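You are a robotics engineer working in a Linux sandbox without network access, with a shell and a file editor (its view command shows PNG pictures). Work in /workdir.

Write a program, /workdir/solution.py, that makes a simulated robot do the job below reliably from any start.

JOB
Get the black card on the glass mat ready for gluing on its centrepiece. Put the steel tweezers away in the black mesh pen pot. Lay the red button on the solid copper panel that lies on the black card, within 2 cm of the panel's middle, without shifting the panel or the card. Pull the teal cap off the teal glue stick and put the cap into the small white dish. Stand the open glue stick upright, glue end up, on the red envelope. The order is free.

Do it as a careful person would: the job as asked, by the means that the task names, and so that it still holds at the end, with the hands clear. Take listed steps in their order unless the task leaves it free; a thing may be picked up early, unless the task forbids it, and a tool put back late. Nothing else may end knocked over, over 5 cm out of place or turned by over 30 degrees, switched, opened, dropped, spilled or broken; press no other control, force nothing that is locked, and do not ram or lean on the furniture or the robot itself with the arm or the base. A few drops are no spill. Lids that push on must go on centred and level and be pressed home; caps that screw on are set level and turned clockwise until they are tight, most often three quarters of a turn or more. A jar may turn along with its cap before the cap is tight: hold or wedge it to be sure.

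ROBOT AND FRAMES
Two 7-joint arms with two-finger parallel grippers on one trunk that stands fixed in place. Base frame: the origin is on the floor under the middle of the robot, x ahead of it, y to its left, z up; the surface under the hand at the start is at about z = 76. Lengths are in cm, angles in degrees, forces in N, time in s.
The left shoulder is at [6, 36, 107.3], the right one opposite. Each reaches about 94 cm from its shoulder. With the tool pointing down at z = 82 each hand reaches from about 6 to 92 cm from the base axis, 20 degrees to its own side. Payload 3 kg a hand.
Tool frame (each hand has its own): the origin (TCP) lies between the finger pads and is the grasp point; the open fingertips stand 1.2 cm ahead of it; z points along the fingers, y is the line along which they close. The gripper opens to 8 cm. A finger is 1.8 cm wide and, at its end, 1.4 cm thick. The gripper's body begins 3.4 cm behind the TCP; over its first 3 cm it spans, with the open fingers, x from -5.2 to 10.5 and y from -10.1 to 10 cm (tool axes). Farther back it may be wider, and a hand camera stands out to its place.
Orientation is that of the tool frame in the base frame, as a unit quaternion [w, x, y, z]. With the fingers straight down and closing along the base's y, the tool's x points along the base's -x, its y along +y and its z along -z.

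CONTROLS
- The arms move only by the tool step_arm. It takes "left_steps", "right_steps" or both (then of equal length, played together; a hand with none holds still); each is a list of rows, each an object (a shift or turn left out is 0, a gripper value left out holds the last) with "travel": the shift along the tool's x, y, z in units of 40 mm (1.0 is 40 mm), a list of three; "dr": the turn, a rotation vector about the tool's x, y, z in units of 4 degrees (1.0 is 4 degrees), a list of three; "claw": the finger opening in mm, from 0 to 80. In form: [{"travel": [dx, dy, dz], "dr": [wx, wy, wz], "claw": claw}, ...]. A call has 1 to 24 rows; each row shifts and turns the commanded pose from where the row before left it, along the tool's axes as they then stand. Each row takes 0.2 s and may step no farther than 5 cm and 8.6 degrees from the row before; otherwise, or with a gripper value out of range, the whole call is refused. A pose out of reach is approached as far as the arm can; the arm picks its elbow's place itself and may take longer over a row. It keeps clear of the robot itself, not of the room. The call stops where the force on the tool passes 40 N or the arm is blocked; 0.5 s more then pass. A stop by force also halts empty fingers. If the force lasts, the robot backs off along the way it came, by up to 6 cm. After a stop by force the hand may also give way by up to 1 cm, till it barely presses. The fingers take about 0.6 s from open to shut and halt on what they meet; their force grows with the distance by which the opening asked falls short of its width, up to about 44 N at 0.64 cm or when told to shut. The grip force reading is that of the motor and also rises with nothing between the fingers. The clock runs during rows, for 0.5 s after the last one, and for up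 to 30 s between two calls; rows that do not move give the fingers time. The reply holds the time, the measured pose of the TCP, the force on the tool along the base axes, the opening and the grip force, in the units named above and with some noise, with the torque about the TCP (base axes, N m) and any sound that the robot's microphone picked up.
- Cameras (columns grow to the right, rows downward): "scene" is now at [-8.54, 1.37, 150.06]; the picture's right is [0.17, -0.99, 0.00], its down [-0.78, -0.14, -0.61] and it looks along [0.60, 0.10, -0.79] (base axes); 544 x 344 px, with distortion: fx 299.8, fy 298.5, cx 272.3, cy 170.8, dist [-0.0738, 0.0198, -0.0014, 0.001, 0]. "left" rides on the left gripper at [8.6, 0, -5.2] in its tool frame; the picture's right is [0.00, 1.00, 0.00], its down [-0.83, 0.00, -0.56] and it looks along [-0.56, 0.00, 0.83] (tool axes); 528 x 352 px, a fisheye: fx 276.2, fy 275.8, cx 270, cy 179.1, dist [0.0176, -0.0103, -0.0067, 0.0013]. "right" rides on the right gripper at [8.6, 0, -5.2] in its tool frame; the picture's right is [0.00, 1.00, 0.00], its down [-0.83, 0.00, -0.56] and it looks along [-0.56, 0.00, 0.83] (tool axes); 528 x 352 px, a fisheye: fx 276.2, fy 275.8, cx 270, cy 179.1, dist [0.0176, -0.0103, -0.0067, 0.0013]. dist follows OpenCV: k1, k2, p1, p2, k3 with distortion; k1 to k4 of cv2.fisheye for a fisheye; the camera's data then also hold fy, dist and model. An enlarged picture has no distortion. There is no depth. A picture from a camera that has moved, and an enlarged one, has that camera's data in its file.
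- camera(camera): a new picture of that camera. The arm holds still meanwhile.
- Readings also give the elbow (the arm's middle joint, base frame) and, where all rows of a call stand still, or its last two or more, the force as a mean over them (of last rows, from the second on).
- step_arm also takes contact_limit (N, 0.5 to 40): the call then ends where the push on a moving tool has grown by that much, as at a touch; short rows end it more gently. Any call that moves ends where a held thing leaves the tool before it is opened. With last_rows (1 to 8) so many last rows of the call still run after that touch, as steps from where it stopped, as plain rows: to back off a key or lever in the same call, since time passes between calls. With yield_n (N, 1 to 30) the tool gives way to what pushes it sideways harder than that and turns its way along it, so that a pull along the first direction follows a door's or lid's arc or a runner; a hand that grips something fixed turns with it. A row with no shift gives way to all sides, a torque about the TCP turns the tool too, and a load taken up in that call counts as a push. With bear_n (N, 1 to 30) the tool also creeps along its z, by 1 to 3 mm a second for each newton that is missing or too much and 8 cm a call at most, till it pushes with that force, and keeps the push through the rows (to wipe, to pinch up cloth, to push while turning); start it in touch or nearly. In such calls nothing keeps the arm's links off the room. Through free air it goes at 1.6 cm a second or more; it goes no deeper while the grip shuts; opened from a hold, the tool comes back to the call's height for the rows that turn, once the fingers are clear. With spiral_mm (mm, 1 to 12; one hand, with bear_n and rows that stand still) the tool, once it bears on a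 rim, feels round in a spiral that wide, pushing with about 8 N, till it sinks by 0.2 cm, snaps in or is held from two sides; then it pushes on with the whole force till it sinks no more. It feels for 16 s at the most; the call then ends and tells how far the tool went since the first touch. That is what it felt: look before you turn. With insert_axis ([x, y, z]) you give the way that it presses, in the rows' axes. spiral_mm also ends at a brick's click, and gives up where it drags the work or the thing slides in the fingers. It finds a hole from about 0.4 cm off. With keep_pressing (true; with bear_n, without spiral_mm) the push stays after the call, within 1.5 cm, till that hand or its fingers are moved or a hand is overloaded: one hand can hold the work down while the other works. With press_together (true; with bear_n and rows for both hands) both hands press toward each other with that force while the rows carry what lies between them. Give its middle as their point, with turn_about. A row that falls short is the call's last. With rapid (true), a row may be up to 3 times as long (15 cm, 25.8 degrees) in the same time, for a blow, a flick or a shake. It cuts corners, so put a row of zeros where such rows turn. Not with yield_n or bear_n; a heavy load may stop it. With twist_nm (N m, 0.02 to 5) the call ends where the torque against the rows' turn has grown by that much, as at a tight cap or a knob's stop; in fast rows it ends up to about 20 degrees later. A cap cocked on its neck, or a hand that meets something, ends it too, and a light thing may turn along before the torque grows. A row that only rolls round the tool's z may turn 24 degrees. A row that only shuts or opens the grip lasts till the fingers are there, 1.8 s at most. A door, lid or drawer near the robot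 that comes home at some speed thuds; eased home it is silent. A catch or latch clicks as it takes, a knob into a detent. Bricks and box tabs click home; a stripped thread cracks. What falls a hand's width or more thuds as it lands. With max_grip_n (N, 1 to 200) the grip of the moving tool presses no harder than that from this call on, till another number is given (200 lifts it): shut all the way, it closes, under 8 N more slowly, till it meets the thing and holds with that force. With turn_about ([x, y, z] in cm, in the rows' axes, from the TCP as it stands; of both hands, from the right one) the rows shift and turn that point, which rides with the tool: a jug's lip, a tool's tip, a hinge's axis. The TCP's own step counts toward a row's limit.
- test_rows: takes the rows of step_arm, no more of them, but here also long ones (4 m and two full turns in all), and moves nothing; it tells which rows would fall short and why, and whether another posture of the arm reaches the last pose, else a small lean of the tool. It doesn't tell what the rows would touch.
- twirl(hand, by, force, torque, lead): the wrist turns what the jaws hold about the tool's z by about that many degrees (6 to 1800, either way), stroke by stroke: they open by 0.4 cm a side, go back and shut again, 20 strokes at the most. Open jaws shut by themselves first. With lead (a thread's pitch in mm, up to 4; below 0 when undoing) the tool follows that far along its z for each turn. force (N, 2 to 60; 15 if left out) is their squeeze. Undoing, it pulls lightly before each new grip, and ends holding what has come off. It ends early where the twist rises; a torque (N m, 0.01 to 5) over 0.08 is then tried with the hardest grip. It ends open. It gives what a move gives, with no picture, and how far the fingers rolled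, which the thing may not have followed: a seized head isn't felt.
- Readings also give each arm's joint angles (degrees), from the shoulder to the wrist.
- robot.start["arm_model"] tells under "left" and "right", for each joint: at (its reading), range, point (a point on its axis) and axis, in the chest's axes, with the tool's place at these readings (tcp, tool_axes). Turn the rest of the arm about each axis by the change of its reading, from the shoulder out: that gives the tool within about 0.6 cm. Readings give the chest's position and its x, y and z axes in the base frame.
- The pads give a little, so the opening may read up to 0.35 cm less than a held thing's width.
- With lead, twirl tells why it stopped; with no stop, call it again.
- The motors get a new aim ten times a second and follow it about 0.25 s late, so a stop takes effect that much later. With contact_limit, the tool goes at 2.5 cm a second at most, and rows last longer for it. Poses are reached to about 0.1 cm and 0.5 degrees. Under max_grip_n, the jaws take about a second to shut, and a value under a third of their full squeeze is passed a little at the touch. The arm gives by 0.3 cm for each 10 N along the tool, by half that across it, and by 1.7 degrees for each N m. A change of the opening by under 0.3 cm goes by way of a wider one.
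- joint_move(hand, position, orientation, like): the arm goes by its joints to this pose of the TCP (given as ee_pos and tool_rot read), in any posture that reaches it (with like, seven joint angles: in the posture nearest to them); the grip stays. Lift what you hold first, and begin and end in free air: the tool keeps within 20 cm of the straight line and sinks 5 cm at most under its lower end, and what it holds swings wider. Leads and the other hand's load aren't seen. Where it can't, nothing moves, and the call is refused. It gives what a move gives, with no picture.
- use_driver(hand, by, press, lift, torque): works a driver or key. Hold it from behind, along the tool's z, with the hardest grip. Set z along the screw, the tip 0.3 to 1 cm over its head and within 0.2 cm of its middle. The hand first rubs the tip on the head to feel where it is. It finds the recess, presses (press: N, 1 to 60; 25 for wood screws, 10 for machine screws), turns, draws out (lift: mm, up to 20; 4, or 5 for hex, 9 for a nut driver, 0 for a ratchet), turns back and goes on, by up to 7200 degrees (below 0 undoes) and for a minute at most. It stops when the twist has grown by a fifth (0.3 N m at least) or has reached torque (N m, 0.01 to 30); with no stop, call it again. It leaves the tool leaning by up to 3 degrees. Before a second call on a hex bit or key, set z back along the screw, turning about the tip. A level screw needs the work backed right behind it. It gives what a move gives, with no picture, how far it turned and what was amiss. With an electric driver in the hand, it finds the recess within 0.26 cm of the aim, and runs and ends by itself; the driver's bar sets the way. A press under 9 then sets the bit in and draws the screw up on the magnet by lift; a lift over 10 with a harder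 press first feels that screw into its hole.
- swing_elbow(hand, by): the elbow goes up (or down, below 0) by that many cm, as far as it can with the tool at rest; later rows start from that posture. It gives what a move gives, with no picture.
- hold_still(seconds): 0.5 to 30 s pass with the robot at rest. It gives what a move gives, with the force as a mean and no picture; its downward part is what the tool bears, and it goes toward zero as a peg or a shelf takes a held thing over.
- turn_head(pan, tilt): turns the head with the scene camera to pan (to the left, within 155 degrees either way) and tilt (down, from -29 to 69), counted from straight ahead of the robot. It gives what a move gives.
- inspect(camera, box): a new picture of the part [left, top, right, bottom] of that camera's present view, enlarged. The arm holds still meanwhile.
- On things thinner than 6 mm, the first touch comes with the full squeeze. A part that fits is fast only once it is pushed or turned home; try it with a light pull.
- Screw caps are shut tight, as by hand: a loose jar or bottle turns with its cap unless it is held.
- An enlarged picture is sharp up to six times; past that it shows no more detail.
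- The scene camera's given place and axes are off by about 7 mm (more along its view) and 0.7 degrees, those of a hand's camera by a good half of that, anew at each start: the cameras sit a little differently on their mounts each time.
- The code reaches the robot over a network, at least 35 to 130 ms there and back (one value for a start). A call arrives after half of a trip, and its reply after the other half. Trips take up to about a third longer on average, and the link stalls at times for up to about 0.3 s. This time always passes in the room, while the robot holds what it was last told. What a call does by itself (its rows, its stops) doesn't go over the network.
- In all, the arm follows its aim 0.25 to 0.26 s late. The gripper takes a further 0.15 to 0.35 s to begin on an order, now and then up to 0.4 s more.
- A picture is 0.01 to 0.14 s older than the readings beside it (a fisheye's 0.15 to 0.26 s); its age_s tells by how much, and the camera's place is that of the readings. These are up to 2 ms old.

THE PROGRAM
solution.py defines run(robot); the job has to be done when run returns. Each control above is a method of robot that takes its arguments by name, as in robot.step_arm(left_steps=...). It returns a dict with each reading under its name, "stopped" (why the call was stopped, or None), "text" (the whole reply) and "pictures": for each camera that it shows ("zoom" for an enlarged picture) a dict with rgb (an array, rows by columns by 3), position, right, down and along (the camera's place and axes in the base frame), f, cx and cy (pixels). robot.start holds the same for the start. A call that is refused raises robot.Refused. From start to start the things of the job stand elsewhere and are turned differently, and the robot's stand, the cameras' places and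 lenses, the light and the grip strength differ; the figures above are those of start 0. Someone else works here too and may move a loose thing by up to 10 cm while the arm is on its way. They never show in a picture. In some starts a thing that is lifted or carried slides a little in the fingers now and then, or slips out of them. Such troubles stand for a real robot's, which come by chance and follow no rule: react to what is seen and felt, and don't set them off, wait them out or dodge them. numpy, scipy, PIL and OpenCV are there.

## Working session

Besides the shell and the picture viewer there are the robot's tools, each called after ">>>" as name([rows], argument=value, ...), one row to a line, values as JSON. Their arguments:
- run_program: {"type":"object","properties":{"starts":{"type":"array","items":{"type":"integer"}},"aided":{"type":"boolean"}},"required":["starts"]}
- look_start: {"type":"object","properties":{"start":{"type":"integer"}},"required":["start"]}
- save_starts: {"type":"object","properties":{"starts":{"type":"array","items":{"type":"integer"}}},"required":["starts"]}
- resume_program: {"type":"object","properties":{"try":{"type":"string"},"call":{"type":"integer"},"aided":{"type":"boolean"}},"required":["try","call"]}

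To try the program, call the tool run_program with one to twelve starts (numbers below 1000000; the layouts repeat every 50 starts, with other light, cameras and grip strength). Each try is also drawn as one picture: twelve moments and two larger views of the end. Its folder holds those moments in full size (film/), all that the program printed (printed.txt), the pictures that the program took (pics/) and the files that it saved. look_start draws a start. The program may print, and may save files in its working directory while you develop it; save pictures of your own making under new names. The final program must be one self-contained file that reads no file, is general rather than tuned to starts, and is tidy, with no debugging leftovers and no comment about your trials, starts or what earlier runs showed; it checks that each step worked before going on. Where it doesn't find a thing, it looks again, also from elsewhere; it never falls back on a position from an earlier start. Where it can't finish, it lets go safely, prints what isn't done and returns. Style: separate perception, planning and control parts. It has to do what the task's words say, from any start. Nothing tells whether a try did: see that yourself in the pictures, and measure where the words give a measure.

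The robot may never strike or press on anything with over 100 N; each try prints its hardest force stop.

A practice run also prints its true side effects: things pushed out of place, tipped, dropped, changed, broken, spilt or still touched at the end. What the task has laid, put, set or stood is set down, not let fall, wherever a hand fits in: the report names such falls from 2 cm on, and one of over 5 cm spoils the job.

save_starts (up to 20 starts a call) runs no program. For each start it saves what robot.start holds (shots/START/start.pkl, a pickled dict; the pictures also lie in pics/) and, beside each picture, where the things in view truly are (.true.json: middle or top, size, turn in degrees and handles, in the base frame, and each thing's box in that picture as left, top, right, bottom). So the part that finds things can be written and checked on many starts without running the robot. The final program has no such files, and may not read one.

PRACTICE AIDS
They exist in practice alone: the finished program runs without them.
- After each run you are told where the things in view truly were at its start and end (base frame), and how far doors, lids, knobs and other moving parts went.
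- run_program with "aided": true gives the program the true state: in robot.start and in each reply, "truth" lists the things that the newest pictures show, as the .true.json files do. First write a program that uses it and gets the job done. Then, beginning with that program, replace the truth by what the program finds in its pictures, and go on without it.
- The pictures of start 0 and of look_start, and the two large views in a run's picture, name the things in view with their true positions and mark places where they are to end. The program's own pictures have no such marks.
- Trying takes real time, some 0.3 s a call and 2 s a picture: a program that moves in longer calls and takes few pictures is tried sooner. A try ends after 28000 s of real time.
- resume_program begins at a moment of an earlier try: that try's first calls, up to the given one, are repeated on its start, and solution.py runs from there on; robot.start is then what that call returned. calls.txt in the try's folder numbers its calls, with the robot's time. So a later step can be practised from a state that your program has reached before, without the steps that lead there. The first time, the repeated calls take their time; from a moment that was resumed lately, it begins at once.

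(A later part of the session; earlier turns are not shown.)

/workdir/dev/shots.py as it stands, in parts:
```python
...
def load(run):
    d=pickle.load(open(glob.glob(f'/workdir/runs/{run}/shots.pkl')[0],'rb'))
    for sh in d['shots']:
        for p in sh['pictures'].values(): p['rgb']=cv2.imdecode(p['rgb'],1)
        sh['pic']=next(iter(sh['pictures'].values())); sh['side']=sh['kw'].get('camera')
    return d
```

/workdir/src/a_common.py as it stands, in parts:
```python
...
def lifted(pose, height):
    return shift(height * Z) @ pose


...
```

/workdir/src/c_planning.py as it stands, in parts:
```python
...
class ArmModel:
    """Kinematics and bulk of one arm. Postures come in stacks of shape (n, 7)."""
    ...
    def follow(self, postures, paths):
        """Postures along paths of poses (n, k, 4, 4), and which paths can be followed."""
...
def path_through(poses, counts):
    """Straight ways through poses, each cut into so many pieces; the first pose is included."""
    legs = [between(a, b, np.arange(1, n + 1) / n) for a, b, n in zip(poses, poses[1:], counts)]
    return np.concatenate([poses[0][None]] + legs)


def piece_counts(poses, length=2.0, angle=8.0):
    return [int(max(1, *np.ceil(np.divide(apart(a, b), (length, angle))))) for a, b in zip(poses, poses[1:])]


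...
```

```bash
cd /workdir; sed -n 60,105p runs/032_start417/calls.log | cut -c1-420; cat dev/spy.py
```

```text
37 t=102.2 step_arm put_in_place>home_in>go_to>move left [68.65, 9.46, 80.79] gap 2.03 F [0.1, -0.6, 0.4] J [12, 44, 13, 95, -13, 42, -30]  
38 t=102.2 camera home_in>look_again>close_look>take | button in left: off [-0.04 -0.07  0.06] tilt 1
     locate black 7.4 1 None 0.00 / 0.50
     locate teal 5.0 1 [ 54.97 -17.36  76.  ] 0.13 / 0.48
     locate copper 7.0 18 [68.67  9.54 76.6 ] 0.84 / 0.60
39 t=104.3 step_arm carry_on>put_in_place>home_in>creep left [68.74, 9.72, 79.71] gap 2.03 F [0.3, -0.2, -0.8] J [12, 45, 12, 95, -13, 42, -30]  
40 t=104.3 camera home_in>look_again>close_look>take | button in left: off [-0.06  0.05 -0.02] tilt 1
     locate black 7.4 1 None 0.00 / 0.50
     locate teal 5.0 1 None 0.00 / 0.48
     locate copper 7.0 18 [68.72  9.49 76.6 ] 0.76 / 0.60
41 t=106.9 step_arm carry_on>put_in_place>set_down>creep left [68.69, 9.58, 78.64] gap 2.03 F [-0.2, 0.4, -0.3] J [12, 46, 12, 94, -13, 41, -29]  
42 t=109.8 step_arm put_in_place>set_down>feel_down>creep left [68.74, 9.5, 77.84] gap 2.03 F [0.0, -0.5, -0.5] J [12, 48, 12, 94, -13, 40, -29] stopped in row 11 (left hand): the force on the tool changed by as much as was asked; the commanded pose now lies on the row's line, as far along as the tool got 
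43 t=110.6 step_arm carry_on>put_in_place>set_down>move left [68.76, 9.5, 78.04] gap 2.03 F [0.8, 0.2, 0.3] J [12, 47, 12, 94, -13, 40, -29]  
44 t=111.7 step_arm put_in_place>set_down>back_off>open left [68.76, 9.5, 78.04] gap 3.79 F [-0.3, -0.3, 0.5] J [12, 47, 12, 94, -13, 40, -29]  
45 t=114.2 step_arm set_down>back_off>retreat>move left [68.81, 9.73, 90.05] gap 3.79 F [0.1, 0.1, -0.8] J [10, 35, 14, 95, -10, 51, -31]  
46 t=114.2 camera set_down>look_again>close_look>take
     locate black 7.4 1 [ 38.72 -16.31  76.  ] 0.43 / 0.50
     locate teal 5.0 1 [ 53.67 -22.41  76.  ] 0.66 / 0.48
     locate scarlet 1.1 1 [68.8   9.51 76.5 ] 1.02 / 0.62
47 t=128.6 step_arm work>pick>home_in>open right [36.02, -53.98, 99.97] gap 3.39 F [-0.7, -0.4, 0.4] J [-24, -30, -8, 160, -5, 51, -28]  
48 t=130.4 joint_move swing>travel><genexpr>>swing left [58.79, 40.35, 99.56] gap 3.79 F [0.3, -0.6, -0.3] J [-6, 2, 3, 127, -7, 51, -30]  
49 t=132.3 joint_move swing>travel><genexpr>>swing left [35.96, 53.99, 100.01] gap 3.79 F [0.3, -0.2, 0.5] J [-24, -30, -8, 160, -5, 50, -27]  
50 t=134.3 joint_move swing>travel><genexpr>>swing right [39.51, -48.1, 98.4] gap 3.39 F [-0.4, 0.2, -0.5] J [-17, -29, -3, 162, -1, 43, -35]  
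51 t=135.9 joint_move swing>travel><genexpr>>swing right [53.58, -42.54, 96.77] gap 3.39 F [1.3, 0.0, -0.4] J [-10, -6, 1, 144, 9, 34, -48]  
52 t=137.3 joint_move swing>travel><genexpr>>swing right [64.93, -32.39, 95.15] gap 3.39 F [-0.1, 0.6, 0.6] J [-5, 12, 7, 126, 19, 32, -60]  
53 t=138.8 joint_move swing>travel><genexpr>>swing right [75.83, -24.87, 95.15] gap 3.39 F [0.2, 0.6, -0.1] J [-2, 29, 10, 101, 17, 37, -61]  
54 t=140.4 joint_move swing>travel><genexpr>>swing right [83.57, -17.72, 93.59] gap 3.39 F [-0.1, 0.1, 0.0] J [1, 46, 13, 76, 16, 43, -61]  
55 t=141.2 joint_move swing>travel><genexpr>>swing right [83.56, -17.74, 90.62] gap 3.39 F [-0.6, 0.1, 0.0] J [1, 49, 13, 76, 16, 40, -62]  
56 t=141.2 camera home_in>look_again>close_look>take
     locate black 7.4 1 None 0.00 / 0.50
     locate teal 5.0 1 None 0.00 / 0.48
     locate steel 7.0 60 [ 86.58 -12.09  76.78] 0.83 / 0.60
57 t=147.6 step_arm work>pick>home_in>creep right [85.75, -13.4, 81.19] gap 3.39 F [-0.2, 0.4, 0.5] J [7, 65, 12, 61, 14, 38, -58]  
58 t=147.6 camera home_in>look_again>close_look>take
     locate black 7.4 1 None 0.00 / 0.50
     locate teal 5.0 1 None 0.00 / 0.48
     locate steel 7.0 60 [ 86.67 -12.08  76.78] 0.84 / 0.60
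59 t=150.9 step_arm _run_code>work>pick>creep right [86.73, -12.08, 78.92] gap 3.39 F [0.0, 0.0, 0.8] J [9, 72, 11, 51, 13, 40, -56]  
60 t=153.5 step_arm work>pick>feel_down>creep right [86.56, -11.97, 78.0] gap 3.39 F [0.6, 0.9, -0.2] J [9, 73, 11, 51, 13, 39, -56] stopped in row 10 (right hand): the force on the tool changed by as much as was asked; the commanded pose now lies on the row's line, as far along as the tool got 
61 t=154.7 step_arm _run_code>work>pick>grip right [86.56, -11.97, 78.02] gap 1.14 F [0.2, 0.6, 0.4] J [9, 73, 11, 51, 13, 39, -56]  
62 t=156.7 step_arm work>pick>retreat>move right [86.65, -12.18, 85.58] gap 1.14 F [0.8, -0.2, 0.6] J [8, 64, 11, 57, 13, 42, -55]  
63 t=167.0 step_arm hand_over_tweezers>meet>go_to>move right [52.18, 8.96, 86.67] gap 1.13 F [0.8, -0.1, -0.4] J [-22, 61, 66, 123, 30, 0, -105]  
64 t=168.2 step_arm carry_on>hand_over_tweezers>meet>open left [35.99, 54.01, 100.02] gap 3.37 F [0.1, 0.2, -0.9] J [-24, -30, -8, 160, -5, 50, -27]  
65 t=170.7 joint_move meet>travel><genexpr>>swing left [52.06, 25.59, 94.53] gap 3.37 F [0.9, 0.2, 0.3] J [-6, 7, 1, 138, 67, 69, 38]  
66 t=171.8 step_arm carry_on>hand_over_tweezers>meet>move left [52.01, 20.34, 91.52] gap 3.37 F [0.0, 0.7, 0.3] J [-2, 11, 4, 138, 74, 63, 36]  
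67 t=171.8 camera hand_over_tweezers>meet>look_at_load>take | tweezers in right: off [ 0.12 -0.02  0.02] tilt 30
# ---- dev: log every call
import pickle, time, traceback
np.set_printoptions(precision=2,suppress=True,linewidth=200)
_NAMES={'button':'button','tweezers':'steel craft tweezers','pot':'pen pot','stick':'glue stick','cap':'glue stick cap','dish':'small dish','panel':'copper spacer panel','envelope':'red envelope'}
class Spy:
    def __init__(s,robot):
        s.r=robot; s.start=robot.start; s.Refused=robot.Refused; s.n=0; s.log=open('calls.log','w'); s.shots=[]; s.job=None; s.state=dict(robot.start); s.seen={}; s.t0=time.process_time()
    def __getattr__(s,name):
        f=getattr(s.r,name)
        def g(**kw):
            s.n+=1
            try: rep=f(**kw)
            except s.Refused as e:
                s.log.write(f'{s.n} {name} REFUSED {e}\n'); print(f'[{s.n}] REFUSED {name} {e}'); raise
            s.state.update(rep)
            who=kw.get('hand') or ('left' if 'left_steps' in kw else 'right' if 'right_steps' in kw else None)
            stack=[fr.name for fr in traceback.extract_stack()[:-1] if fr.name not in ('<module>','run','_step','_run','<lambda>')][-4:]
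            line=f'{s.n} t={s.state["time_s"]} {name} {">".join(stack)}'
            if who: line+=f' {who} {rep[who+"_ee_pos"]} gap {rep[who+"_finger_gap"]} F {rep[who+"_contact_force"]} J {[round(j) for j in rep[who+"_joint angles"]]} {rep["stopped"] or ""} {rep.get("heard","")}'
            T={t['name']:t for t in rep.get('truth',[])} if rep.get('pictures') else {}
            if rep.get('heard') and rep['heard']!='pop': print(f'[{s.n}] heard {rep["heard"]}')
            if rep.get('pictures'):
                loads={a.side:(a.load.name,a.load.pose.copy(),a.load.capped) for a in s.job.arms if a.load} if s.job else {}
                s.shots.append(dict(n=s.n,kw=kw,stack=stack,pictures=rep['pictures'],truth=T,loads=loads,state={k:v for k,v in s.state.items() if k not in('pictures','truth','text','arm_model')}))
                for side,(nm,pose,_) in loads.items():
                    t=T.get(_NAMES[nm])
                    if t:
                        tool=read_pose(s.state,side); mid=pose[:3,3]+pose[:3,2]*{'stick':4.35,'button':0.2}.get(nm,0)
                        err=(inverse(tool)@np.r_[t['centre'],1])[:3]-mid
                        line+=f' | {nm} in {side}: off {err} tilt {t["tilt"]}'
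                        if np.abs(err).max()>0.4: print(f'[{s.n}] ~~ {nm} in {side} off {err} tilt {t["tilt"]}')
                for nm,t in T.items():
                    if nm in s.seen and np.linalg.norm(np.array(t['centre'])-s.seen[nm])>0.25 and nm not in [_NAMES[k] for k in ('button','tweezers','stick','cap')]+['tweezer leg'] and 'gel pen' not in nm and 'copper o' not in nm and 'chip' not in nm: print(f'[{s.n}] ~~ {nm} moved {s.seen[nm]} -> {t["centre"]}')
                    s.seen[nm]=np.array(t['centre'])
            s.log.write(line+'\n'); s.log.flush()
            return rep
        return g
def _watch(spy):
    # compares what the eyes report with the truth
    def truth_of(): 
        T={}
        for sh in spy.shots: T.update(sh['truth'])
        return T
    def report(kind,found):
        T=truth_of(); out=[]
        for n,th in found.items():
            t=T.get(_NAMES.get(n))
            if t is None: continue
            mid=th.at+th.pose[:3,2]*(4.35 if n=='stick' else 0); e=level_distance(mid,t['centre'])
            if e>0.5 and (n!='tweezers' or th.upright): out.append(f'{n} seen {mid} true {t["centre"]}')
            if n=='tweezers' and th.upright and th.pose[:3,0]@heading(t['yaw']+180.)<0.995: out.append(f'tweezers turn off {th.pose[:3,0]} yaw {t["yaw"]}')
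        if out: print(f'[{spy.n}] ~~ {kind}:','; '.join(out))
        return found
    s0,c0,l0=Eyes.survey,Eyes.close_look,locate
    Eyes.survey=lambda s,*a: report('survey',s0(s,*a)); Eyes.close_look=lambda s,*a: report('look',c0(s,*a))
    def loc(views,shape,*a):
        r=l0(views,shape,*a); spy.log.write(f'     locate {shape.colour} {round(shape.reach,1)} {len(shape.yaws)} {None if r[0] is None else r[0][:3,3]} {r[1]:.2f} / {shape.enough:.2f}\n'); return r
    globals()['locate']=loc
def run(robot):
    spy=Spy(robot)
    if 'locate' in globals(): _watch(spy)
    import builtins; globals()['print']=lambda *a: builtins.print(*a) if str(a[0]).startswith('[') else builtins.print(f'[{spy.n}]',*a)
    try:
        spy.job=job=Job(spy); job.work(); job.finish()
    finally:
        for sh in spy.shots:
            for p in sh['pictures'].values(): p['rgb']=cv2.imencode('.png',p['rgb'])[1]
        pickle.dump(dict(shots=spy.shots,arm_model=robot.start.get('arm_model')),open('shots.pkl','wb'))
        print('cpu',round(time.process_time()-spy.t0,1))
```

```bash
cd /workdir; cat src/c_planning.py
```

```text
# ======================================================================================
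# Planning
# ======================================================================================

HAND_POINTS = np.vstack([box_points(low, high, 2.0) for low, high in HAND_BOXES])
HAND_BALLS = np.array([[0, y, -7.5, 4.2] for y in (-7.5, -3.7, 0, 3.7, 7.5)]
                      + [[0, 0, -1.5, 3.2], [9, 0, -6.8, 2.0], [-4, 0, -6.5, 2.6]])
HEADROOM, HEADROOM_FROM = 131.0, 52.0  # desk lamps hang over the far part of the desk
TRAVEL_HEIGHT = 99.0
OVER_ALL = DESK + PEN_LENGTH  # higher than anything that may have been moved into the way
POINTING_DOWN = frame((0, 0, 0), -Z, -X)


class ArmModel:
    """Kinematics and bulk of one arm. Postures come in stacks of shape (n, 7)."""

    EASY = np.array([15.0, 5.0, 10.0, 120.0, 0.0, 65.0, -45.0])
    STIFFNESS = np.array([0.5, 0.6, 1.0, 0.1, 0.25, 0.4, 0.08])
    LIMIT_MARGIN, LEAST_ELBOW_BEND = 5.0, 36.0

    def __init__(self, model, chest):
        self.zero = np.array(model['at'], float)
        limits = np.array(model['range'], float)
        self.low, self.high = limits[:, 0] + self.LIMIT_MARGIN, limits[:, 1] - self.LIMIT_MARGIN
        self.low[3] = self.LEAST_ELBOW_BEND
        self.points = np.array(model['point'], float) + chest
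        self.axes = unit(model['axis'])
        self.cross = np.array([np.cross(np.eye(3), axis) for axis in self.axes])
        tool_axes = np.array(model['tool_axes'], float)
        self.tool = frame(np.array(model['tcp']) + chest, tool_axes[2], tool_axes[0])
        self.shoulder = self.points[0]
        self.sign = np.sign(self.shoulder[1])
        self.ball_links, self.ball_points, self.ball_radii = self._bulk()
        self.parked = self.solve((shift((36, 54 * self.sign, TRAVEL_HEIGHT + 1)) @ POINTING_DOWN)[None])[0][0]

    def _bulk(self):
        """Balls that cover the arm from the upper arm to the wrist, and the link of each."""
        shoulder, elbow, wrist = self.points[1], self.points[3], self.points[5]
        forearm = self.axes[4] * np.sign(self.axes[4] @ (wrist - elbow))
        inward = self.axes[5] * -np.sign(self.axes[5][1]) * self.sign
        balls = [(2, shoulder + (elbow - shoulder) * share, 7.0) for share in (0.35, 0.65)]
        balls += [(3, elbow + self.axes[3] * offset, 7.0) for offset in (-5, 5)]
        balls += [(4, wrist - forearm * back, 6.3) for back in (34, 28, 22)]
        balls += [(4, wrist - forearm * back + inward * offset, 5.2)
                  for back, offset in ((18, 4.5), (12, 7), (6, 8), (0, 8), (0, 4))]
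        balls += [(5, wrist, 5.6)]
        balls += [(6, carry(self.tool, np.array([[0, 0, z]]))[0], 4.7) for z in (-14, -17.5, -21, -24.5)]
        return tuple(np.array(column) for column in zip(*balls))

    def links(self, postures):
        angles = np.radians(postures - self.zero)[..., None, None]
        rotations = np.eye(3) + np.sin(angles) * self.cross + (1 - np.cos(angles)) * (self.cross @ self.cross)
        links = np.zeros(postures.shape + (4, 4))
        links[..., :3, :3] = rotations
        links[..., :3, 3] = self.points - (rotations @ self.points[..., None])[..., 0]
        links[..., 3, 3] = 1
        for joint in range(1, 7):
            links[:, joint] = links[:, joint - 1] @ links[:, joint]
        return links

    def poses(self, postures):
        return self.links(postures)[:, 6] @ self.tool

    def balls(self, postures):
        links = self.links(postures)[:, self.ball_links]
        return (links[..., :3, :3] @ self.ball_points[..., None])[..., 0] + links[..., :3, 3]

    def all_balls(self, posture):
        """Arm and hand in one posture, as rows of x, y, z, radius."""
        hand = carry(self.poses(posture[None])[0], HAND_BALLS[:, :3])
        return np.c_[np.vstack([self.balls(posture[None])[0], hand]), np.r_[self.ball_radii, HAND_BALLS[:, 3]]]

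    def strain(self, postures):
        """How awkward postures are: far from the easy one, or near a joint's limit."""
        room = np.minimum(postures - self.low, self.high - postures)
        return (self.STIFFNESS * ((postures - self.EASY) / 90) ** 2 + np.maximum(0, 1 - room / 15) ** 2).sum(-1)

    def converge(self, postures, goals, rounds, relax=0.0):
        """Least joint motion toward the goal poses, as the arm's own control does it.

        With relax, the spare freedom is used to ease the posture. Returns the postures and
        which of them reach their goal.
        """
        for step in range(rounds + 1):
            links = self.links(postures)
            tools = links[:, 6] @ self.tool
            swing = Rotation.from_matrix(goals[:, :3, :3] @ np.swapaxes(tools[:, :3, :3], 1, 2)).as_rotvec()
            error = np.c_[(goals[:, :3, 3] - tools[:, :3, 3]) / 100, swing]
            if step == rounds:
                return postures, np.abs(error * [4, 4, 4, 1, 1, 1]).max(1) < 0.004
            axes = (links[..., :3, :3] @ self.axes[..., None])[..., 0]
            points = (links[..., :3, :3] @ self.points[..., None])[..., 0] + links[..., :3, 3]
            jacobian_t = np.concatenate([np.cross(axes, tools[:, None, :3, 3] - points) / 100, axes], 2)
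            jacobian = np.swapaxes(jacobian_t, 1, 2)
            ease = np.zeros_like(postures)
            if relax and step < rounds - 4:
                pushed = np.maximum(0, self.low + 15 - postures) - np.maximum(0, postures - self.high + 15)
                ease = np.radians(relax * (self.STIFFNESS * (self.EASY - postures) + 3 * pushed))
            wanted = error[..., None] - jacobian @ ease[..., None]
            least = jacobian_t @ np.linalg.solve(jacobian @ jacobian_t + 1e-4 * np.eye(6), wanted)
            change = np.degrees(ease + least[..., 0])
            change *= np.minimum(1, 25 / np.maximum(np.abs(change).max(1, keepdims=True), 1e-9))
            postures = np.clip(postures + change, self.low, self.high)

    def solve(self, goals):
        """The easiest posture for each goal pose, and its strain (infinite if out of reach)."""
        seeds = [[20.0, 15, 10, 115, roll, 60, twist] for roll in (-90, 0, 90) for twist in (-150, -45, 60)]
        starts, targets = np.tile(seeds, (len(goals), 1)), np.repeat(goals, len(seeds), 0)
        postures, reached = self.converge(starts, targets, 32, relax=0.3)
        strain = np.where(reached, self.strain(postures), np.inf).reshape(len(goals), -1)
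        best = strain.argmin(1)
        rows = np.arange(len(goals))
        return postures.reshape(len(goals), -1, 7)[rows, best], strain[rows, best]

    def follow(self, postures, paths):
        """Postures along paths of poses (n, k, 4, 4), and which paths can be followed."""
        steps, followed = [], np.ones(len(postures), bool)
        for k in range(paths.shape[1]):
            postures, reached = self.converge(postures, paths[:, k], 3)
            followed &= reached
            steps.append(postures)
        return np.stack(steps, 1), followed


def path_through(poses, counts):
    """Straight ways through poses, each cut into so many pieces; the first pose is included."""
    legs = [between(a, b, np.arange(1, n + 1) / n) for a, b, n in zip(poses, poses[1:], counts)]
    return np.concatenate([poses[0][None]] + legs)


def piece_counts(poses, length=2.0, angle=8.0):
    return [int(max(1, *np.ceil(np.divide(apart(a, b), (length, angle))))) for a, b in zip(poses, poses[1:])]


def distance_to_vessel(points, vessel, hollow):
    """Distance from points to the pot or the dish as a solid, or to its wall alone; below 0 within."""
    radius, height = (POT_RADIUS, POT_HEIGHT) if vessel.name == 'pot' else (DISH_RADIUS, DISH_HEIGHT)
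    radii, heights = level_distance(points, vessel.at), points[..., 2] - vessel.at[2]
    out, above = radii - radius, heights - height
    solid = np.hypot(np.maximum(out, 0), np.maximum(above, 0)) + np.minimum(np.maximum(out, above), 0)
    if not hollow:
        return solid
    if vessel.name == 'pot':
        return np.maximum(solid, -out - 0.5)
    return np.maximum(solid, 0.8 * (heights - DISH_FLOOR) - 0.6 * (radii - DISH_FLOOR_RADIUS))


class Room:
    """What one arm has to keep clear of. Slack is the clearance left beyond the needed margin."""

    HAND_MARGIN, FINGER_MARGIN, ARM_MARGIN = 0.7, 0.3, 2.0

    def __init__(self, things, model, gap, load=None, other=None, other_hand=True, into=None):
        """load: the held thing in the tool frame; other: the other arm's balls; into: a vessel to be entered."""
        self.model, self.things, self.other, self.into = model, things, other, into
        self.other_hand = other_hand
        fingers = np.vstack([box_points(low, high, 1.5) for low, high in finger_boxes(gap)])
        self.tips = np.c_[fingers, np.zeros(len(fingers))]
        if load is not None:
            balls = load.balls()
            radii = balls[:, 3] * (0.3 if into == 'pot' else 1.0)  # in the pot, the tweezers may brush pens and wall
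            self.tips = np.vstack([self.tips, np.c_[carry(load.pose, balls[:, :3]), radii]])

    def distance(self, points, enter=False):
        """Distance from points to the nearest standing thing."""
        nearest = np.full(points.shape[:-1], 50.0)
        for thing in self.things:
            if thing.name in ('pot', 'dish'):
                nearest = np.minimum(nearest, distance_to_vessel(points, thing, enter and thing.name == self.into))
                for foot, top in thing.pens:
                    nearest = np.minimum(nearest, distance_to_rod(points, foot, top) - PEN_RADIUS - 0.15)
            elif thing.name in ('stick', 'cap', 'tweezers', 'button'):
                balls = thing.balls()
                ends = carry(thing.pose, balls[[0, len(balls) // 2 if thing.name == 'button' else -1], :3])
                nearest = np.minimum(nearest, distance_to_rod(points, *ends) - balls[:, 3].max() - 0.2)
        return nearest

    def hand_slack(self, poses):
        """Slack of the hand and its load to things, and of the hand's body to the desk."""
        body, tips = carry(poses, HAND_POINTS), carry(poses, self.tips[:, :3])
        to_things = np.minimum(self.distance(body).min(-1) - self.HAND_MARGIN,
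                               (self.distance(tips, enter=True) - self.tips[:, 3]).min(-1) - self.FINGER_MARGIN)
        return to_things, body[..., 2].min(-1) - MAT - 0.3

    def lowest(self, poses):
        tips = (carry(poses, self.tips[:, :3])[..., 2] - self.tips[:, 3]).min(-1)
        return np.minimum(tips, carry(poses, HAND_POINTS)[..., 2].min(-1))

    def arm_slack(self, postures):
        """Slack of the arm to things, desk, lamps, the trunk and the other arm."""
        model = self.model
        arm, radii = model.balls(postures), model.ball_radii
        hand = carry(model.poses(postures), HAND_BALLS[:, :3])
        slack = np.minimum(self.distance(arm), arm[..., 2] - MAT) - radii - self.ARM_MARGIN
        to_lamps = np.hypot(np.maximum(0, HEADROOM - arm[..., 2]), np.maximum(0, HEADROOM_FROM - arm[..., 0]))
        slack = np.minimum(slack, to_lamps - radii).min(1)
        outer = model.ball_links >= 5
        far, far_radii = np.concatenate([arm[:, outer], hand], 1), np.r_[radii[outer], HAND_BALLS[:, 3]]
        slack = np.minimum(slack, (far[..., 0] - far_radii).min(1) - model.shoulder[0])
        for base in (model.shoulder, model.shoulder * [1, -1, 1]):
            slack = np.minimum(slack, (distance_to_rod(far, base - 35 * Z, base + 4 * Z) - far_radii).min(1) - 11.0)
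        if self.other is not None:
            mine, mine_radii = np.concatenate([arm, hand], 1), np.r_[radii, HAND_BALLS[:, 3]]
            distances = np.linalg.norm(mine[:, :, None] - self.other[:, :3], axis=-1)
            gaps = distances - mine_radii[:, None] - self.other[:, 3]
            if not self.other_hand:
                gaps[:, len(radii):, len(radii):] = 50.0
            slack = np.minimum(slack, gaps.min((1, 2)) - 1.0)
        return slack

    def slack(self, postures):
        return np.minimum(np.minimum(*self.hand_slack(self.model.poses(postures))), self.arm_slack(postures))


@dataclass
class Reach:
    """Straight ways through tool poses; the last pose is where the work is done."""
    poses: list
    cost: float = 0.0
    tag: object = None
    postures: np.ndarray = None  # along the ways, once rated


def rate(reaches, room):
    """Those reaches that the arm can do clear of everything, cheapest first."""
    if not reaches:
        return []
    model = room.model
    counts = piece_counts(reaches[0].poses, 2.5)
    paths = np.array([path_through(reach.poses, counts) for reach in reaches])
    to_things, to_desk = (np.array(part) for part in zip(*(np.min(room.hand_slack(path), 1) for path in paths)))
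    costs = np.array([reach.cost for reach in reaches]) + 0.5 * np.maximum(0, 2.5 - to_things) ** 2
    index = np.flatnonzero((to_things >= 0) & (to_desk >= 0))
    index = index[np.argsort(costs[index], kind='stable')][:240]
    if not len(index):
        return []
    ends, strain = model.solve(paths[index, -1])
    postures, followed = model.follow(ends, paths[index, ::-1])
    postures = postures[:, ::-1]
    slack = room.arm_slack(postures.reshape(-1, 7)).reshape(len(index), -1).min(1)
    costs = costs[index] + np.maximum(strain, model.strain(postures[:, 0])) + 0.1 * np.maximum(0, 3 - slack) ** 2
    good = np.flatnonzero(followed & (slack >= 0) & np.isfinite(costs))
    return [replace(reaches[index[i]], cost=costs[i], postures=postures[i]) for i in good[np.argsort(costs[good])]]


def way_is_clear(room, postures, spare, floor):
    """Whether a way keeps its distance; near its ends, as much as they have is enough."""
    poses = room.model.poses(postures)
    to_things, to_desk = room.hand_slack(poses)
    travelled = np.r_[0, np.cumsum(np.linalg.norm(np.diff(poses[:, :3, 3], axis=0), axis=1))]
    for slack, wanted, slope in ((to_things, spare, 0.05 * spare), (to_desk, 0.0, 0.1),
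                                 (room.arm_slack(postures), 0.0, 0.1), (room.lowest(poses), floor, 0.3)):
        near_start = slack[0] - 0.25 + slope * travelled
        near_end = slack[-1] - 0.25 + slope * (travelled[-1] - travelled)
        if (slack < np.minimum(wanted, np.minimum(near_start, near_end))).any():
            return False
    return True


def plan_retreat(room, posture, start, length):
    """The pose to go to from start to get about so far away from the desk: up, back along the fingers, or both."""
    ways = length * np.array([(0, 1), (0.57, 0.57), (1.3, 0.15), (0, 0.43), (0.57, 0.07)])
    goals = [lifted(backed(start, back), rise) for back, rise in ways]
    paths = np.array([path_through([start, goal], [6]) for goal in goals])
    postures, followed = room.model.follow(np.tile(posture, (len(goals), 1)), paths)
    slack = np.array([room.slack(way[1:]).min() for way in postures])
    return goals[np.argmax(np.where(followed, np.minimum(slack, 1.5), -50) - 0.05 * np.arange(len(goals)))]


def plan_glide(room, posture, goal):
    """Poses to go straight through to a goal, as low as the things on the desk allow, or None."""
    start = room.model.poses(posture[None])[0]
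    for rise in (0, 3, 6, 9, 13):
        level = max(start[2, 3], goal[2, 3]) + rise
        vias = [shift(Z * (level - pose[2, 3])) @ pose for pose in (start, goal)]
        for poses in ([start, goal],) * (rise == 0) + ([start] + vias + [goal],):
            postures, followed = room.model.follow(posture[None], path_through(poses, piece_counts(poses))[None])
            if followed[0] and way_is_clear(room, postures[0], 1.5, MAT + 1.5):
                return poses[1:], postures[0, -1]
    return None


def plan_swing(room, start, goal):
    """Postures to go through by the joints from one posture to another, or None."""
    model = room.model

    def height(posture):
        return model.poses(posture[None])[0, 2, 3]

    def adjusted(posture, floor, level=None, pull=0.0):
        """With the hand at that level, but over the floor, and pulled in toward the shoulder."""
        pose = model.poses(posture[None])[0]
        rise = max(floor - room.lowest(pose), 0.0 if level is None else level - pose[2, 3])
        rise = min(rise, max(0.0 if level is None else -99.0, TRAVEL_HEIGHT + 3 - pose[2, 3]))
        inward = unit((model.shoulder - pose[:3, 3]) * [1, 1, 0])
        for extra in (0, 4, 8):
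            moved, reached = model.converge(posture[None], (shift(Z * rise + inward * (pull + extra)) @ pose)[None], 8)
            if reached[0]:
                return moved[0]
        return posture

    def routes(least):
        yield [start, goal]
        for pull, floor, count in itertools.product((0, 12, -10), (least + 2, DESK + 22), (1, 3)):
            up, over = adjusted(start, floor), adjusted(goal, floor)
            vias = [adjusted(up + (over - up) * share, floor, height(up) + (height(over) - height(up)) * share, pull)
                    for share in np.arange(1, count + 1) / (count + 1)]
            yield [start, up] + vias + [over, goal]

    for spare, floor in ((2.0, OVER_ALL), (2.0, DESK + 7), (0.7, DESK + 4)):
        for route in routes(floor):
            legs = [np.linspace(a, b, int(np.abs(b - a).max() / 3) + 2) for a, b in zip(route, route[1:])]
            if way_is_clear(room, np.concatenate(legs), spare, floor):
                return [b for a, b in zip(route, route[1:]) if np.abs(b - a).max() > 0.5]
    return None
```

View /workdir/runs/032_start417/film.png

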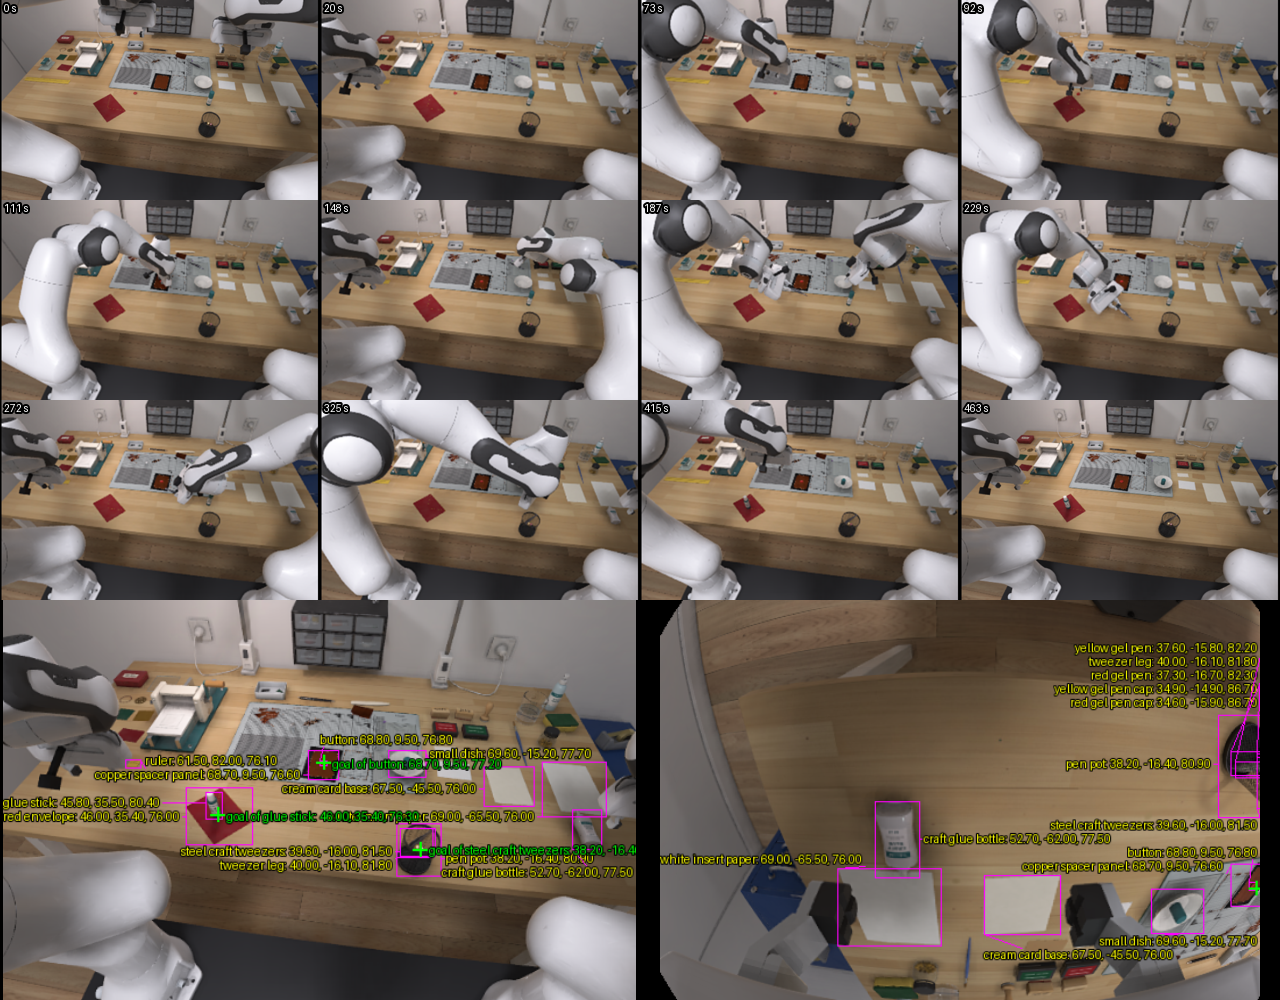

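```bash
cd /workdir; grep -v locate runs/032_start417/calls.log | sed -n 68,102p | cut -c1-330; grep -n "" runs/032_start417/calls.txt | sed -n 79,92p | cut -c1-400
```

```text
68 t=171.8 camera hand_over_tweezers>meet>look_at_load>take | tweezers in right: off [ 0.12 -0.02  0.02] tilt 30
69 t=174.9 step_arm carry_on>hand_over_tweezers>meet>creep left [52.21, 17.25, 90.08] gap 3.37 F [-0.6, 0.6, -0.4] J [0, 14, 7, 137, 78, 60, 34]  
70 t=177.1 step_arm carry_on>hand_over_tweezers>meet>creep left [52.19, 13.79, 87.98] gap 3.37 F [-0.5, 0.3, 0.1] J [2, 17, 9, 136, 83, 56, 32]  
71 t=178.2 step_arm carry_on>hand_over_tweezers>meet>grip left [52.18, 13.79, 87.98] gap 0.88 F [-0.7, 0.6, -1.2] J [2, 17, 9, 136, 83, 56, 32]  
72 t=179.4 step_arm work>carry_on>hand_over_tweezers>open right [52.18, 8.98, 86.68] gap 2.96 F [-0.1, -0.3, 0.6] J [-22, 61, 66, 123, 30, 0, -105]  
73 t=181.9 step_arm work>carry_on>hand_over_tweezers>move right [52.17, 1.77, 91.63] gap 2.96 F [-0.1, 0.3, -0.7] J [-38, 52, 74, 133, 33, 7, -106]  
74 t=183.6 joint_move swing>travel><genexpr>>swing right [52.18, 1.87, 97.92] gap 2.96 F [-0.1, 1.4, 0.0] J [-43, 44, 81, 133, 34, 12, -99]  
75 t=185.1 joint_move swing>travel><genexpr>>swing right [52.6, -5.88, 99.14] gap 2.96 F [0.3, 0.0, 0.3] J [-54, 19, 82, 135, 43, 31, -96]  
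76 t=186.5 joint_move swing>travel><genexpr>>swing right [51.7, -13.19, 98.4] gap 2.96 F [0.0, 0.4, -0.2] J [-60, -5, 79, 136, 50, 49, -91]  
77 t=188.5 joint_move swing>travel><genexpr>>swing right [50.22, -31.43, 98.92] gap 2.96 F [-0.4, 0.5, -0.9] J [-37, -12, 39, 142, 25, 53, -69]  
78 t=190.0 joint_move swing>travel><genexpr>>swing right [44.81, -46.0, 99.49] gap 2.96 F [0.0, 1.3, -0.6] J [-27, -19, 13, 150, 6, 51, -46]  
79 t=191.3 joint_move swing>travel><genexpr>>swing right [35.98, -53.95, 100.02] gap 2.96 F [0.2, 0.3, -0.9] J [-24, -30, -7, 160, -5, 50, -27]  
80 t=195.9 step_arm put_in_place>home_in>go_to>move left [43.74, -5.95, 97.43] gap 0.88 F [-0.3, -0.5, 0.2] J [67, 22, -14, 103, 164, -33, 107]  
81 t=196.7 step_arm put_in_place>home_in>go_to>move left [43.58, -5.97, 97.32] gap 0.88 F [0.0, 0.0, -0.1] J [67, 22, -14, 103, 165, -33, 108]  
82 joint_move REFUSED it found no way there; nothing moved
83 t=199.2 joint_move swing>travel><genexpr>>swing right [35.99, -53.95, 100.02] gap 2.96 F [-0.1, 1.0, -0.8] J [-24, -30, -7, 160, -5, 51, -27]  
84 joint_move REFUSED it found no way there; nothing moved
85 joint_move REFUSED it found no way there; nothing moved
86 t=201.6 joint_move swing>travel><genexpr>>swing right [35.99, -53.95, 100.02] gap 2.96 F [-0.1, -0.2, -1.0] J [-24, -30, -7, 160, -5, 51, -27]  
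87 joint_move REFUSED it found no way there; nothing moved
88 joint_move REFUSED it found no way there; nothing moved
89 t=204.6 joint_move swing>travel><genexpr>>swing right [35.99, -53.95, 100.02] gap 2.96 F [-0.1, 0.2, -0.7] J [-24, -30, -7, 160, -5, 51, -27]  
90 joint_move REFUSED it found no way there; nothing moved
91 t=214.8 joint_move swing>travel><genexpr>>swing left [53.42, 0.54, 99.66] gap 0.88 F [-0.4, -0.3, -0.8] J [52, 10, -9, 121, 141, -1, 88]  
92 t=216.3 joint_move swing>travel><genexpr>>swing left [52.68, 4.78, 101.99] gap 0.88 F [1.1, -0.6, 0.1] J [46, -2, -14, 138, 121, 29, 65]  
93 t=218.6 joint_move swing>travel><genexpr>>swing left [46.87, 9.21, 101.95] gap 0.88 F [0.2, -0.9, -0.1] J [3, 8, 10, 128, 61, 85, 42]  
94 t=219.7 joint_move swing>travel><genexpr>>swing left [46.85, 9.14, 92.28] gap 0.88 F [-0.2, 0.0, -0.3] J [3, 19, 10, 128, 62, 78, 33]  
95 t=224.5 step_arm work>carry_on>put_aside>creep left [46.79, 9.22, 82.38] gap 0.88 F [-0.7, 0.0, -0.4] J [4, 33, 10, 124, 63, 72, 25]  
96 t=226.1 step_arm carry_on>put_aside>set_down>creep left [46.91, 9.24, 81.29] gap 0.88 F [1.0, 0.5, -0.8] J [4, 35, 10, 123, 63, 72, 24]  
97 t=229.3 step_arm put_aside>set_down>feel_down>creep left [46.83, 9.09, 80.14] gap 0.88 F [-0.2, -0.3, 0.8] J [4, 36, 10, 122, 63, 71, 24] stopped in row 14 (left hand): the force on the tool changed by as much as was asked; the commanded pose now lies on the row's line, as far along as the tool got 
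98 t=230.5 step_arm put_aside>set_down>back_off>open left [46.82, 9.09, 80.14] gap 1.88 F [-0.1, 0.1, -0.4] J [4, 36, 10, 122, 63, 71, 24]  
99 t=232.9 step_arm set_down>back_off>retreat>move left [49.13, 13.04, 89.16] gap 1.88 F [0.2, 0.3, -0.7] J [1, 25, 8, 124, 58, 80, 30]  
100 t=232.9 camera set_down>look_again>close_look>take
101 t=239.8 step_arm work>pick>home_in>open right [36.02, -53.96, 100.0] gap 3.34 F [0.1, -0.3, -1.1] J [-24, -30, -7, 160, -5, 51, -27]  
102 t=240.8 joint_move swing>travel><genexpr>>swing left [49.19, 13.04, 95.3] gap 1.88 F [-1.2, -0.4, 0.5] J [0, 17, 8, 125, 58, 84, 36]  
79:79 191.3 s joint_move
80:80 195.9 s step_arm
81:81 196.7 s step_arm
82:82 199.2 s joint_move
83:83 201.6 s joint_move
84:84 204.6 s joint_move
85:85 214.8 s joint_move
86:86 216.3 s joint_move
87:87 218.6 s joint_move
88:88 219.7 s joint_move
89:89 224.5 s step_arm
90:90 226.1 s step_arm
91:91 229.3 s step_arm
92:92 230.5 s step_arm
```

```bash
cd /workdir; cat dev/py; sed -n 1,60p dev/pv.py; sed -n 1,80p dev/fake.py
```

```text
#!/bin/bash
cd /workdir; OMP_NUM_THREADS=1 PYTHONPATH=dev:$PYTHONPATH exec python3 "$@"
# offline harness for perception
import sys,glob,time,pickle,os
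sys.path.insert(0,'/workdir/dev')
from shots import load; from montage import montage
for f in ['src/a_common.py']+sorted(glob.glob('/workdir/src/b*.py'))+['src/c_planning.py','src/c2_grips.py','src/d_control.py']:
    exec(compile(open(os.path.join('/workdir',f)).read(),f,'exec'),globals())
exec(open('/workdir/dev/truth_eyes.py').read().split('class Eyes')[0])
time.sleep=lambda s:None
def runs(pat='0*'):
    return [os.path.basename(os.path.dirname(p)) for p in sorted(glob.glob(f'/workdir/runs/{pat}/shots.pkl')) if int(os.path.basename(os.path.dirname(p))[:3])>=9]
class StubArm:
    def __init__(s,side,d): s.side=side; s.model=ArmModel(d['arm_model'][side],np.array(d['shots'][0]['state']['chest position']))
    def at(s,sh):
        st=sh['state']; s.pose=read_pose(st,s.side); s.gap=st[s.side+'_finger_gap']; s.posture=np.array(st[s.side+'_joint angles'],float)
        l=sh['loads'].get(s.side); s.load=Thing(l[0],l[1].copy(),l[2]) if l else None
    def held(s): return replace(s.load,pose=s.pose@s.load.pose)
class Replay:
    def __init__(s,run,cache=True):
        s.run=run; s.d=load(run); s.shots=s.d['shots']; s.arms={k:StubArm(k,s.d) for k in ('left','right')}; s.eyes=Eyes(s,list(s.arms.values())); s.queue=[]
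        s.first=[i for i,_ in itertools.takewhile(lambda p: p[1]['stack'][-3]=='survey',enumerate(s.shots))]
        s.last=[i for i,_ in itertools.takewhile(lambda p: p[1]['stack'][-3]=='survey',reversed(list(enumerate(s.shots))))][::-1]
        p=f'runs/{run}/cal.pkl'
        if cache and os.path.exists(p):
            c,s.eyes.mat=pickle.load(open(p,'rb'))
            for k,(m,g) in c.items(): s.eyes.cameras[s.arms[k]].mount=m; s.eyes.cameras[s.arms[k]].gains=g
        else:
            s.eyes.calibrate([s.view(i) for i in s.first]); pickle.dump(({a.side:(c.mount,c.gains) for a,c in s.eyes.cameras.items()},s.eyes.mat),open(p,'wb'))
    def camera(s,camera): sh=s.queue.pop(0); assert sh['side']==camera; return sh
    def goto(s,*idx):
        s.queue=[s.shots[i] for i in idx]
        for a in s.arms.values(): a.at(s.queue[0])
        return s.arms[s.queue[0]['side']]
    def view(s,i): return s.eyes.take(s.goto(i))
    def truth(s,idx):
        T={}
        for i in idx: T.update(s.shots[i]['truth'])
        return T
def rgb8(v): return np.clip(v.rgb*(0.5+0.5*v.open[...,None]),0,255).astype(np.uint8)[...,::-1].copy()
def draw(im,v,shape,pose,col=(0,255,0)):
    for p in v.project(carry(pose,outline(shape,pose,v)[0])):
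        if np.abs(p).max()<2000: cv2.circle(im,(int(p[0]*8),int(p[1]*8)),6,col,-1,cv2.LINE_AA,3)
    return im

LOG=[]; _loc=locate
def locate(views,shape,*a):
    r=_loc(views,shape,*a); LOG.append((shape,)+tuple(r)); return r
# kinematic stand-in: checks the planner on saved layouts
import pickle,time,sys,json,glob
G={}
for f in ['src/a_common.py','dev/truth_eyes.py','src/c_planning.py','src/c2_grips.py','src/d_control.py','src/e_job.py']:
    exec(compile(open('/workdir/'+f).read(),f,'exec'),G)
globals().update(G)
def truth_of(n):
    T={}
    for f in glob.glob(f'/workdir/shots/{n}/pics/*.true.json'):
        d=json.load(open(f))
        for t in (d if isinstance(d,list) else d['things']): T[t['name']]=t
    return T
NOISE=np.random.default_rng(1)
class FakeRobot:
    class Refused(Exception): pass
    def __init__(s,n):
        s.start=pickle.load(open(f'/workdir/shots/{n}/start.pkl','rb'))
class FakeArm(Arm):
    calls=0
    seen=[]
    def _set(s,q):
        FakeArm.seen.append(np.r_[q,s.model.poses(q[None])[0,0,3]])
        p=s.model.poses(q[None])[0]; x,y,z,w=Rotation.from_matrix(p[:3,:3]).as_quat()
        s.readings[s.side+'_joint angles']=q; s.readings[s.side+'_ee_pos']=p[:3,3]; s.readings[s.side+'_tool_rot']=[w,x,y,z]; s.aim=p
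    def _run(s,goals,step,**o):
        FakeArm.calls+=1
        poses=[s.aim]+list(goals)
        lo,hi=s.model.low,s.model.high
        s.model.low,s.model.high=lo-4,hi+4
        q,ok=s.model.follow(s.posture[None],path_through(poses,piece_counts(poses))[None])
        s.model.low,s.model.high=lo,hi
        s._set(q[0,-1])
        if not ok[0]: print('   !! could not follow',s.side,q[0,-1],goals[-1][:3,3])
    def feel_down(s,depth): s._run([shift(-0.8*Z)@s.aim],1); return True
    def swing(s,q): FakeArm.calls+=1; s._set(q); return True
    def open(s,gap): s.load=None; s.readings[s.side+'_finger_gap']=gap
    def grip(s,thing,a,b):
        s.readings[s.side+'_finger_gap']=s.width=(a+b)/2; s.load=replace(thing,pose=as_pose(NOISE.normal(0,1,6)*[.15,.05,.15,1,1.5,1])@inverse(s.pose)@thing.pose); return True
    def settle(s): pass
class FakeEyes:
    things=None
    def __init__(s,*a): s.first=True
    def take(s,arm): return None
    def survey(s,views,things,held,guess):
        out=dict(FakeEyes.things) if s.first else dict(things); s.first=False; return out
    def close_look(s,arm,name,things): return {name:things[name]}
    def look_at_load(s,holder,taker): return holder.load
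    def calibrate(s,*a): return True
G['Arm']=FakeArm; G['Eyes']=FakeEyes
def layout(n):
    T=truth_of(n); th={k:true_thing(k,T) for k in TRUE_NAMES if k!='cap'}
    th['mat']=Thing('mat',shift(th['panel'].at*[1,1,0]+[10.3,0,MAT])@turn(Z,90)); pot=th['pot']; h=heading(T['pen pot']['yaw']); m=np.cross(Z,h)
    pot.pens=[(pot.at-2.7*h+k*m+0.6*Z,pot.at+4.7*h+k*m+12.5*Z) for k in (-0.55,0.55)]
    return th
def shuffled(n):
    th=layout(n%30); rng=np.random.default_rng(n)
    if n<30: return th
    rad=dict(button=1.5,tweezers=6,pot=4.5,stick=1.6,dish=5.7,panel=8,envelope=8)
    for name in rng.choice(['button','tweezers','pot','stick','dish','envelope'],3,replace=False):
        for _ in range(50):
            d=heading(rng.uniform(0,360))*rng.uniform(3,10); t=th[name]; p=t.at+d
            if p[0]<th['mat'].at[0]-DESK_EDGE+rad[name] or p[0]>92: continue
            if all(level_distance(p,o.at)>rad[name]+rad[k]+1 for k,o in th.items() if k not in(name,'mat')):
                t.pose=shift(d)@t.pose; t.pens=[(a+d,b+d) for a,b in t.pens]; break
    return th
if __name__=='__main__':
    for n in map(int,sys.argv[1:]):
        th=shuffled(n); miss=[k for k,v in th.items() if v is None]
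        if miss: print(n,'missing',miss); continue
        FakeEyes.things=th; FakeArm.calls=0; FakeArm.seen=[]; t0=time.process_time(); out=[]
        G['print']=out.append
        try: j=G["Job"](FakeRobot(n%30)); j.work(); j.finish()
        except Setback as e: out.append("FATAL "+str(e))
        print(n,[f"{o} x{out.count(o)}" for o in dict.fromkeys(out) if not o.startswith(("holding","set the","done","pulled"))],FakeArm.calls,'calls',round(time.process_time()-t0,1),'s',np.min(FakeArm.seen,0).astype(int),np.max(FakeArm.seen,0).astype(int)[:7],flush=True)
```

```bash
cd /workdir; cat > dev/t49.py <<'E'
from pv import *
np.set_printoptions(precision=1,suppress=True,linewidth=200)
d=load('032_start417'); m=ArmModel(d['arm_model']['left'],np.array(d['shots'][0]['state']['chest position']))
print(m.low,m.high)
q0=np.array([2,17,9,136,83,56,32.]); q1=np.array([67,22,-14,103,164,-33,107.])
a,b=m.poses(np.array([q0,q1])); print(a,b,sep='\n')
for rise in (0,):
    poses=[a,b]
    q,ok=m.follow(q0[None],path_through(poses,piece_counts(poses))[None]); print(ok); print(q[0])
up=lifted(a,b[2,3]-a[2,3]); poses=[a,up,b]
q,ok=m.follow(q0[None],path_through(poses,piece_counts(poses))[None]); print(ok); print(q[0])
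E
dev/py dev/t49.py
```

```text
[-159.  -94. -159.   36. -159.  -28. -204.] [159.  94. 159. 169. 159. 174. 114.]
[[ 0.  -1.   0.  52. ]
 [-0.5 -0.  -0.9 14.1]
 [ 0.9 -0.  -0.5 87.9]
 [ 0.   0.   0.   1. ]]
[[ 0.7  0.6  0.4 43.7]
 [ 0.7 -0.7 -0.2 -5.6]
 [ 0.2  0.4 -0.9 97.4]
 [ 0.   0.   0.   1. ]]
[False]
[[  2.   17.    9.  136.   83.   56.   32. ]
 [  3.3  14.7  10.4 138.4  89.5  52.5  36.2]
 [  4.8  12.5  12.  140.4  96.2  48.7  40.5]
 [  6.5  10.5  13.7 141.8 103.   44.5  44.8]
 [  8.4   8.7  15.5 142.6 109.9  39.9  49. ]
 [ 10.4   7.3  17.4 142.7 116.9  34.8  53.1]
 [ 12.4   6.4  19.2 142.  123.8  29.2  56.9]
 [ 14.4   6.   20.8 140.4 130.9  23.2  60. ]
 [ 16.3   6.2  22.  138.  138.4  16.9  62. ]
 [ 18.4   7.   22.5 134.6 147.5  10.3  61.7]
 [ 22.2   8.2  19.9 130.5 159.    4.   56.7]
 [ 40.2   9.1   2.3 126.1 159.   -1.7  52.3]
 [ 68.   11.6 -22.8 122.5 159.   -7.3  66.9]
 [ 74.9  14.3 -26.4 119.  159.  -12.8  84.8]
 [ 73.1  16.6 -22.4 114.3 159.  -19.4  94.7]
 [ 69.6  19.1 -17.5 108.9 159.  -26.3 101.8]
 [ 65.6  21.8 -12.1 103.  159.  -28.  108. ]]
[False]
[[  2.   17.    9.  136.   83.   56.   32. ]
 [  2.   14.1   9.  136.8  81.9  56.6  34.4]
 [  1.9  11.3   8.9 137.4  80.8  57.3  36.9]
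 [  1.8   8.6   8.9 137.9  79.7  58.1  39.4]
 [  1.8   5.9   8.8 138.2  78.5  58.9  41.9]
 [  1.7   3.4   8.7 138.4  77.3  59.7  44.5]
 [  3.2   1.5  10.2 140.8  83.2  55.2  49.1]
 [  4.9  -0.1  11.9 142.7  89.2  50.3  53.7]
 [  6.8  -1.5  13.7 144.1  95.4  45.1  58.3]
 [  8.8  -2.4  15.8 144.8 101.6  39.6  62.8]
 [ 10.8  -2.9  17.9 144.7 107.8  33.6  67.2]
 [ 12.8  -2.8  20.  143.8 114.   27.4  71.3]
 [ 14.6  -2.1  22.1 142.1 120.2  20.9  74.9]
 [ 16.3  -0.7  24.  139.5 126.7  14.1  77.5]
 [ 17.7   1.3  25.5 135.9 134.5   7.2  78.1]
 [ 19.9   3.9  24.9 130.9 147.1   0.3  72.5]
 [ 39.7   6.2   4.3 125.5 159.   -5.4  60.1]
 [ 68.1   9.3 -22.2 121.7 159.  -10.3  70. ]
 [ 73.9  12.5 -25.2 118.2 159.  -15.1  84.4]
 [ 72.5  15.6 -21.9 113.7 159.  -20.9  93.8]
 [ 69.5  18.7 -17.4 108.5 159.  -27.  101.3]
 [ 65.7  21.8 -12.1 103.  159.  -28.  108. ]]
```

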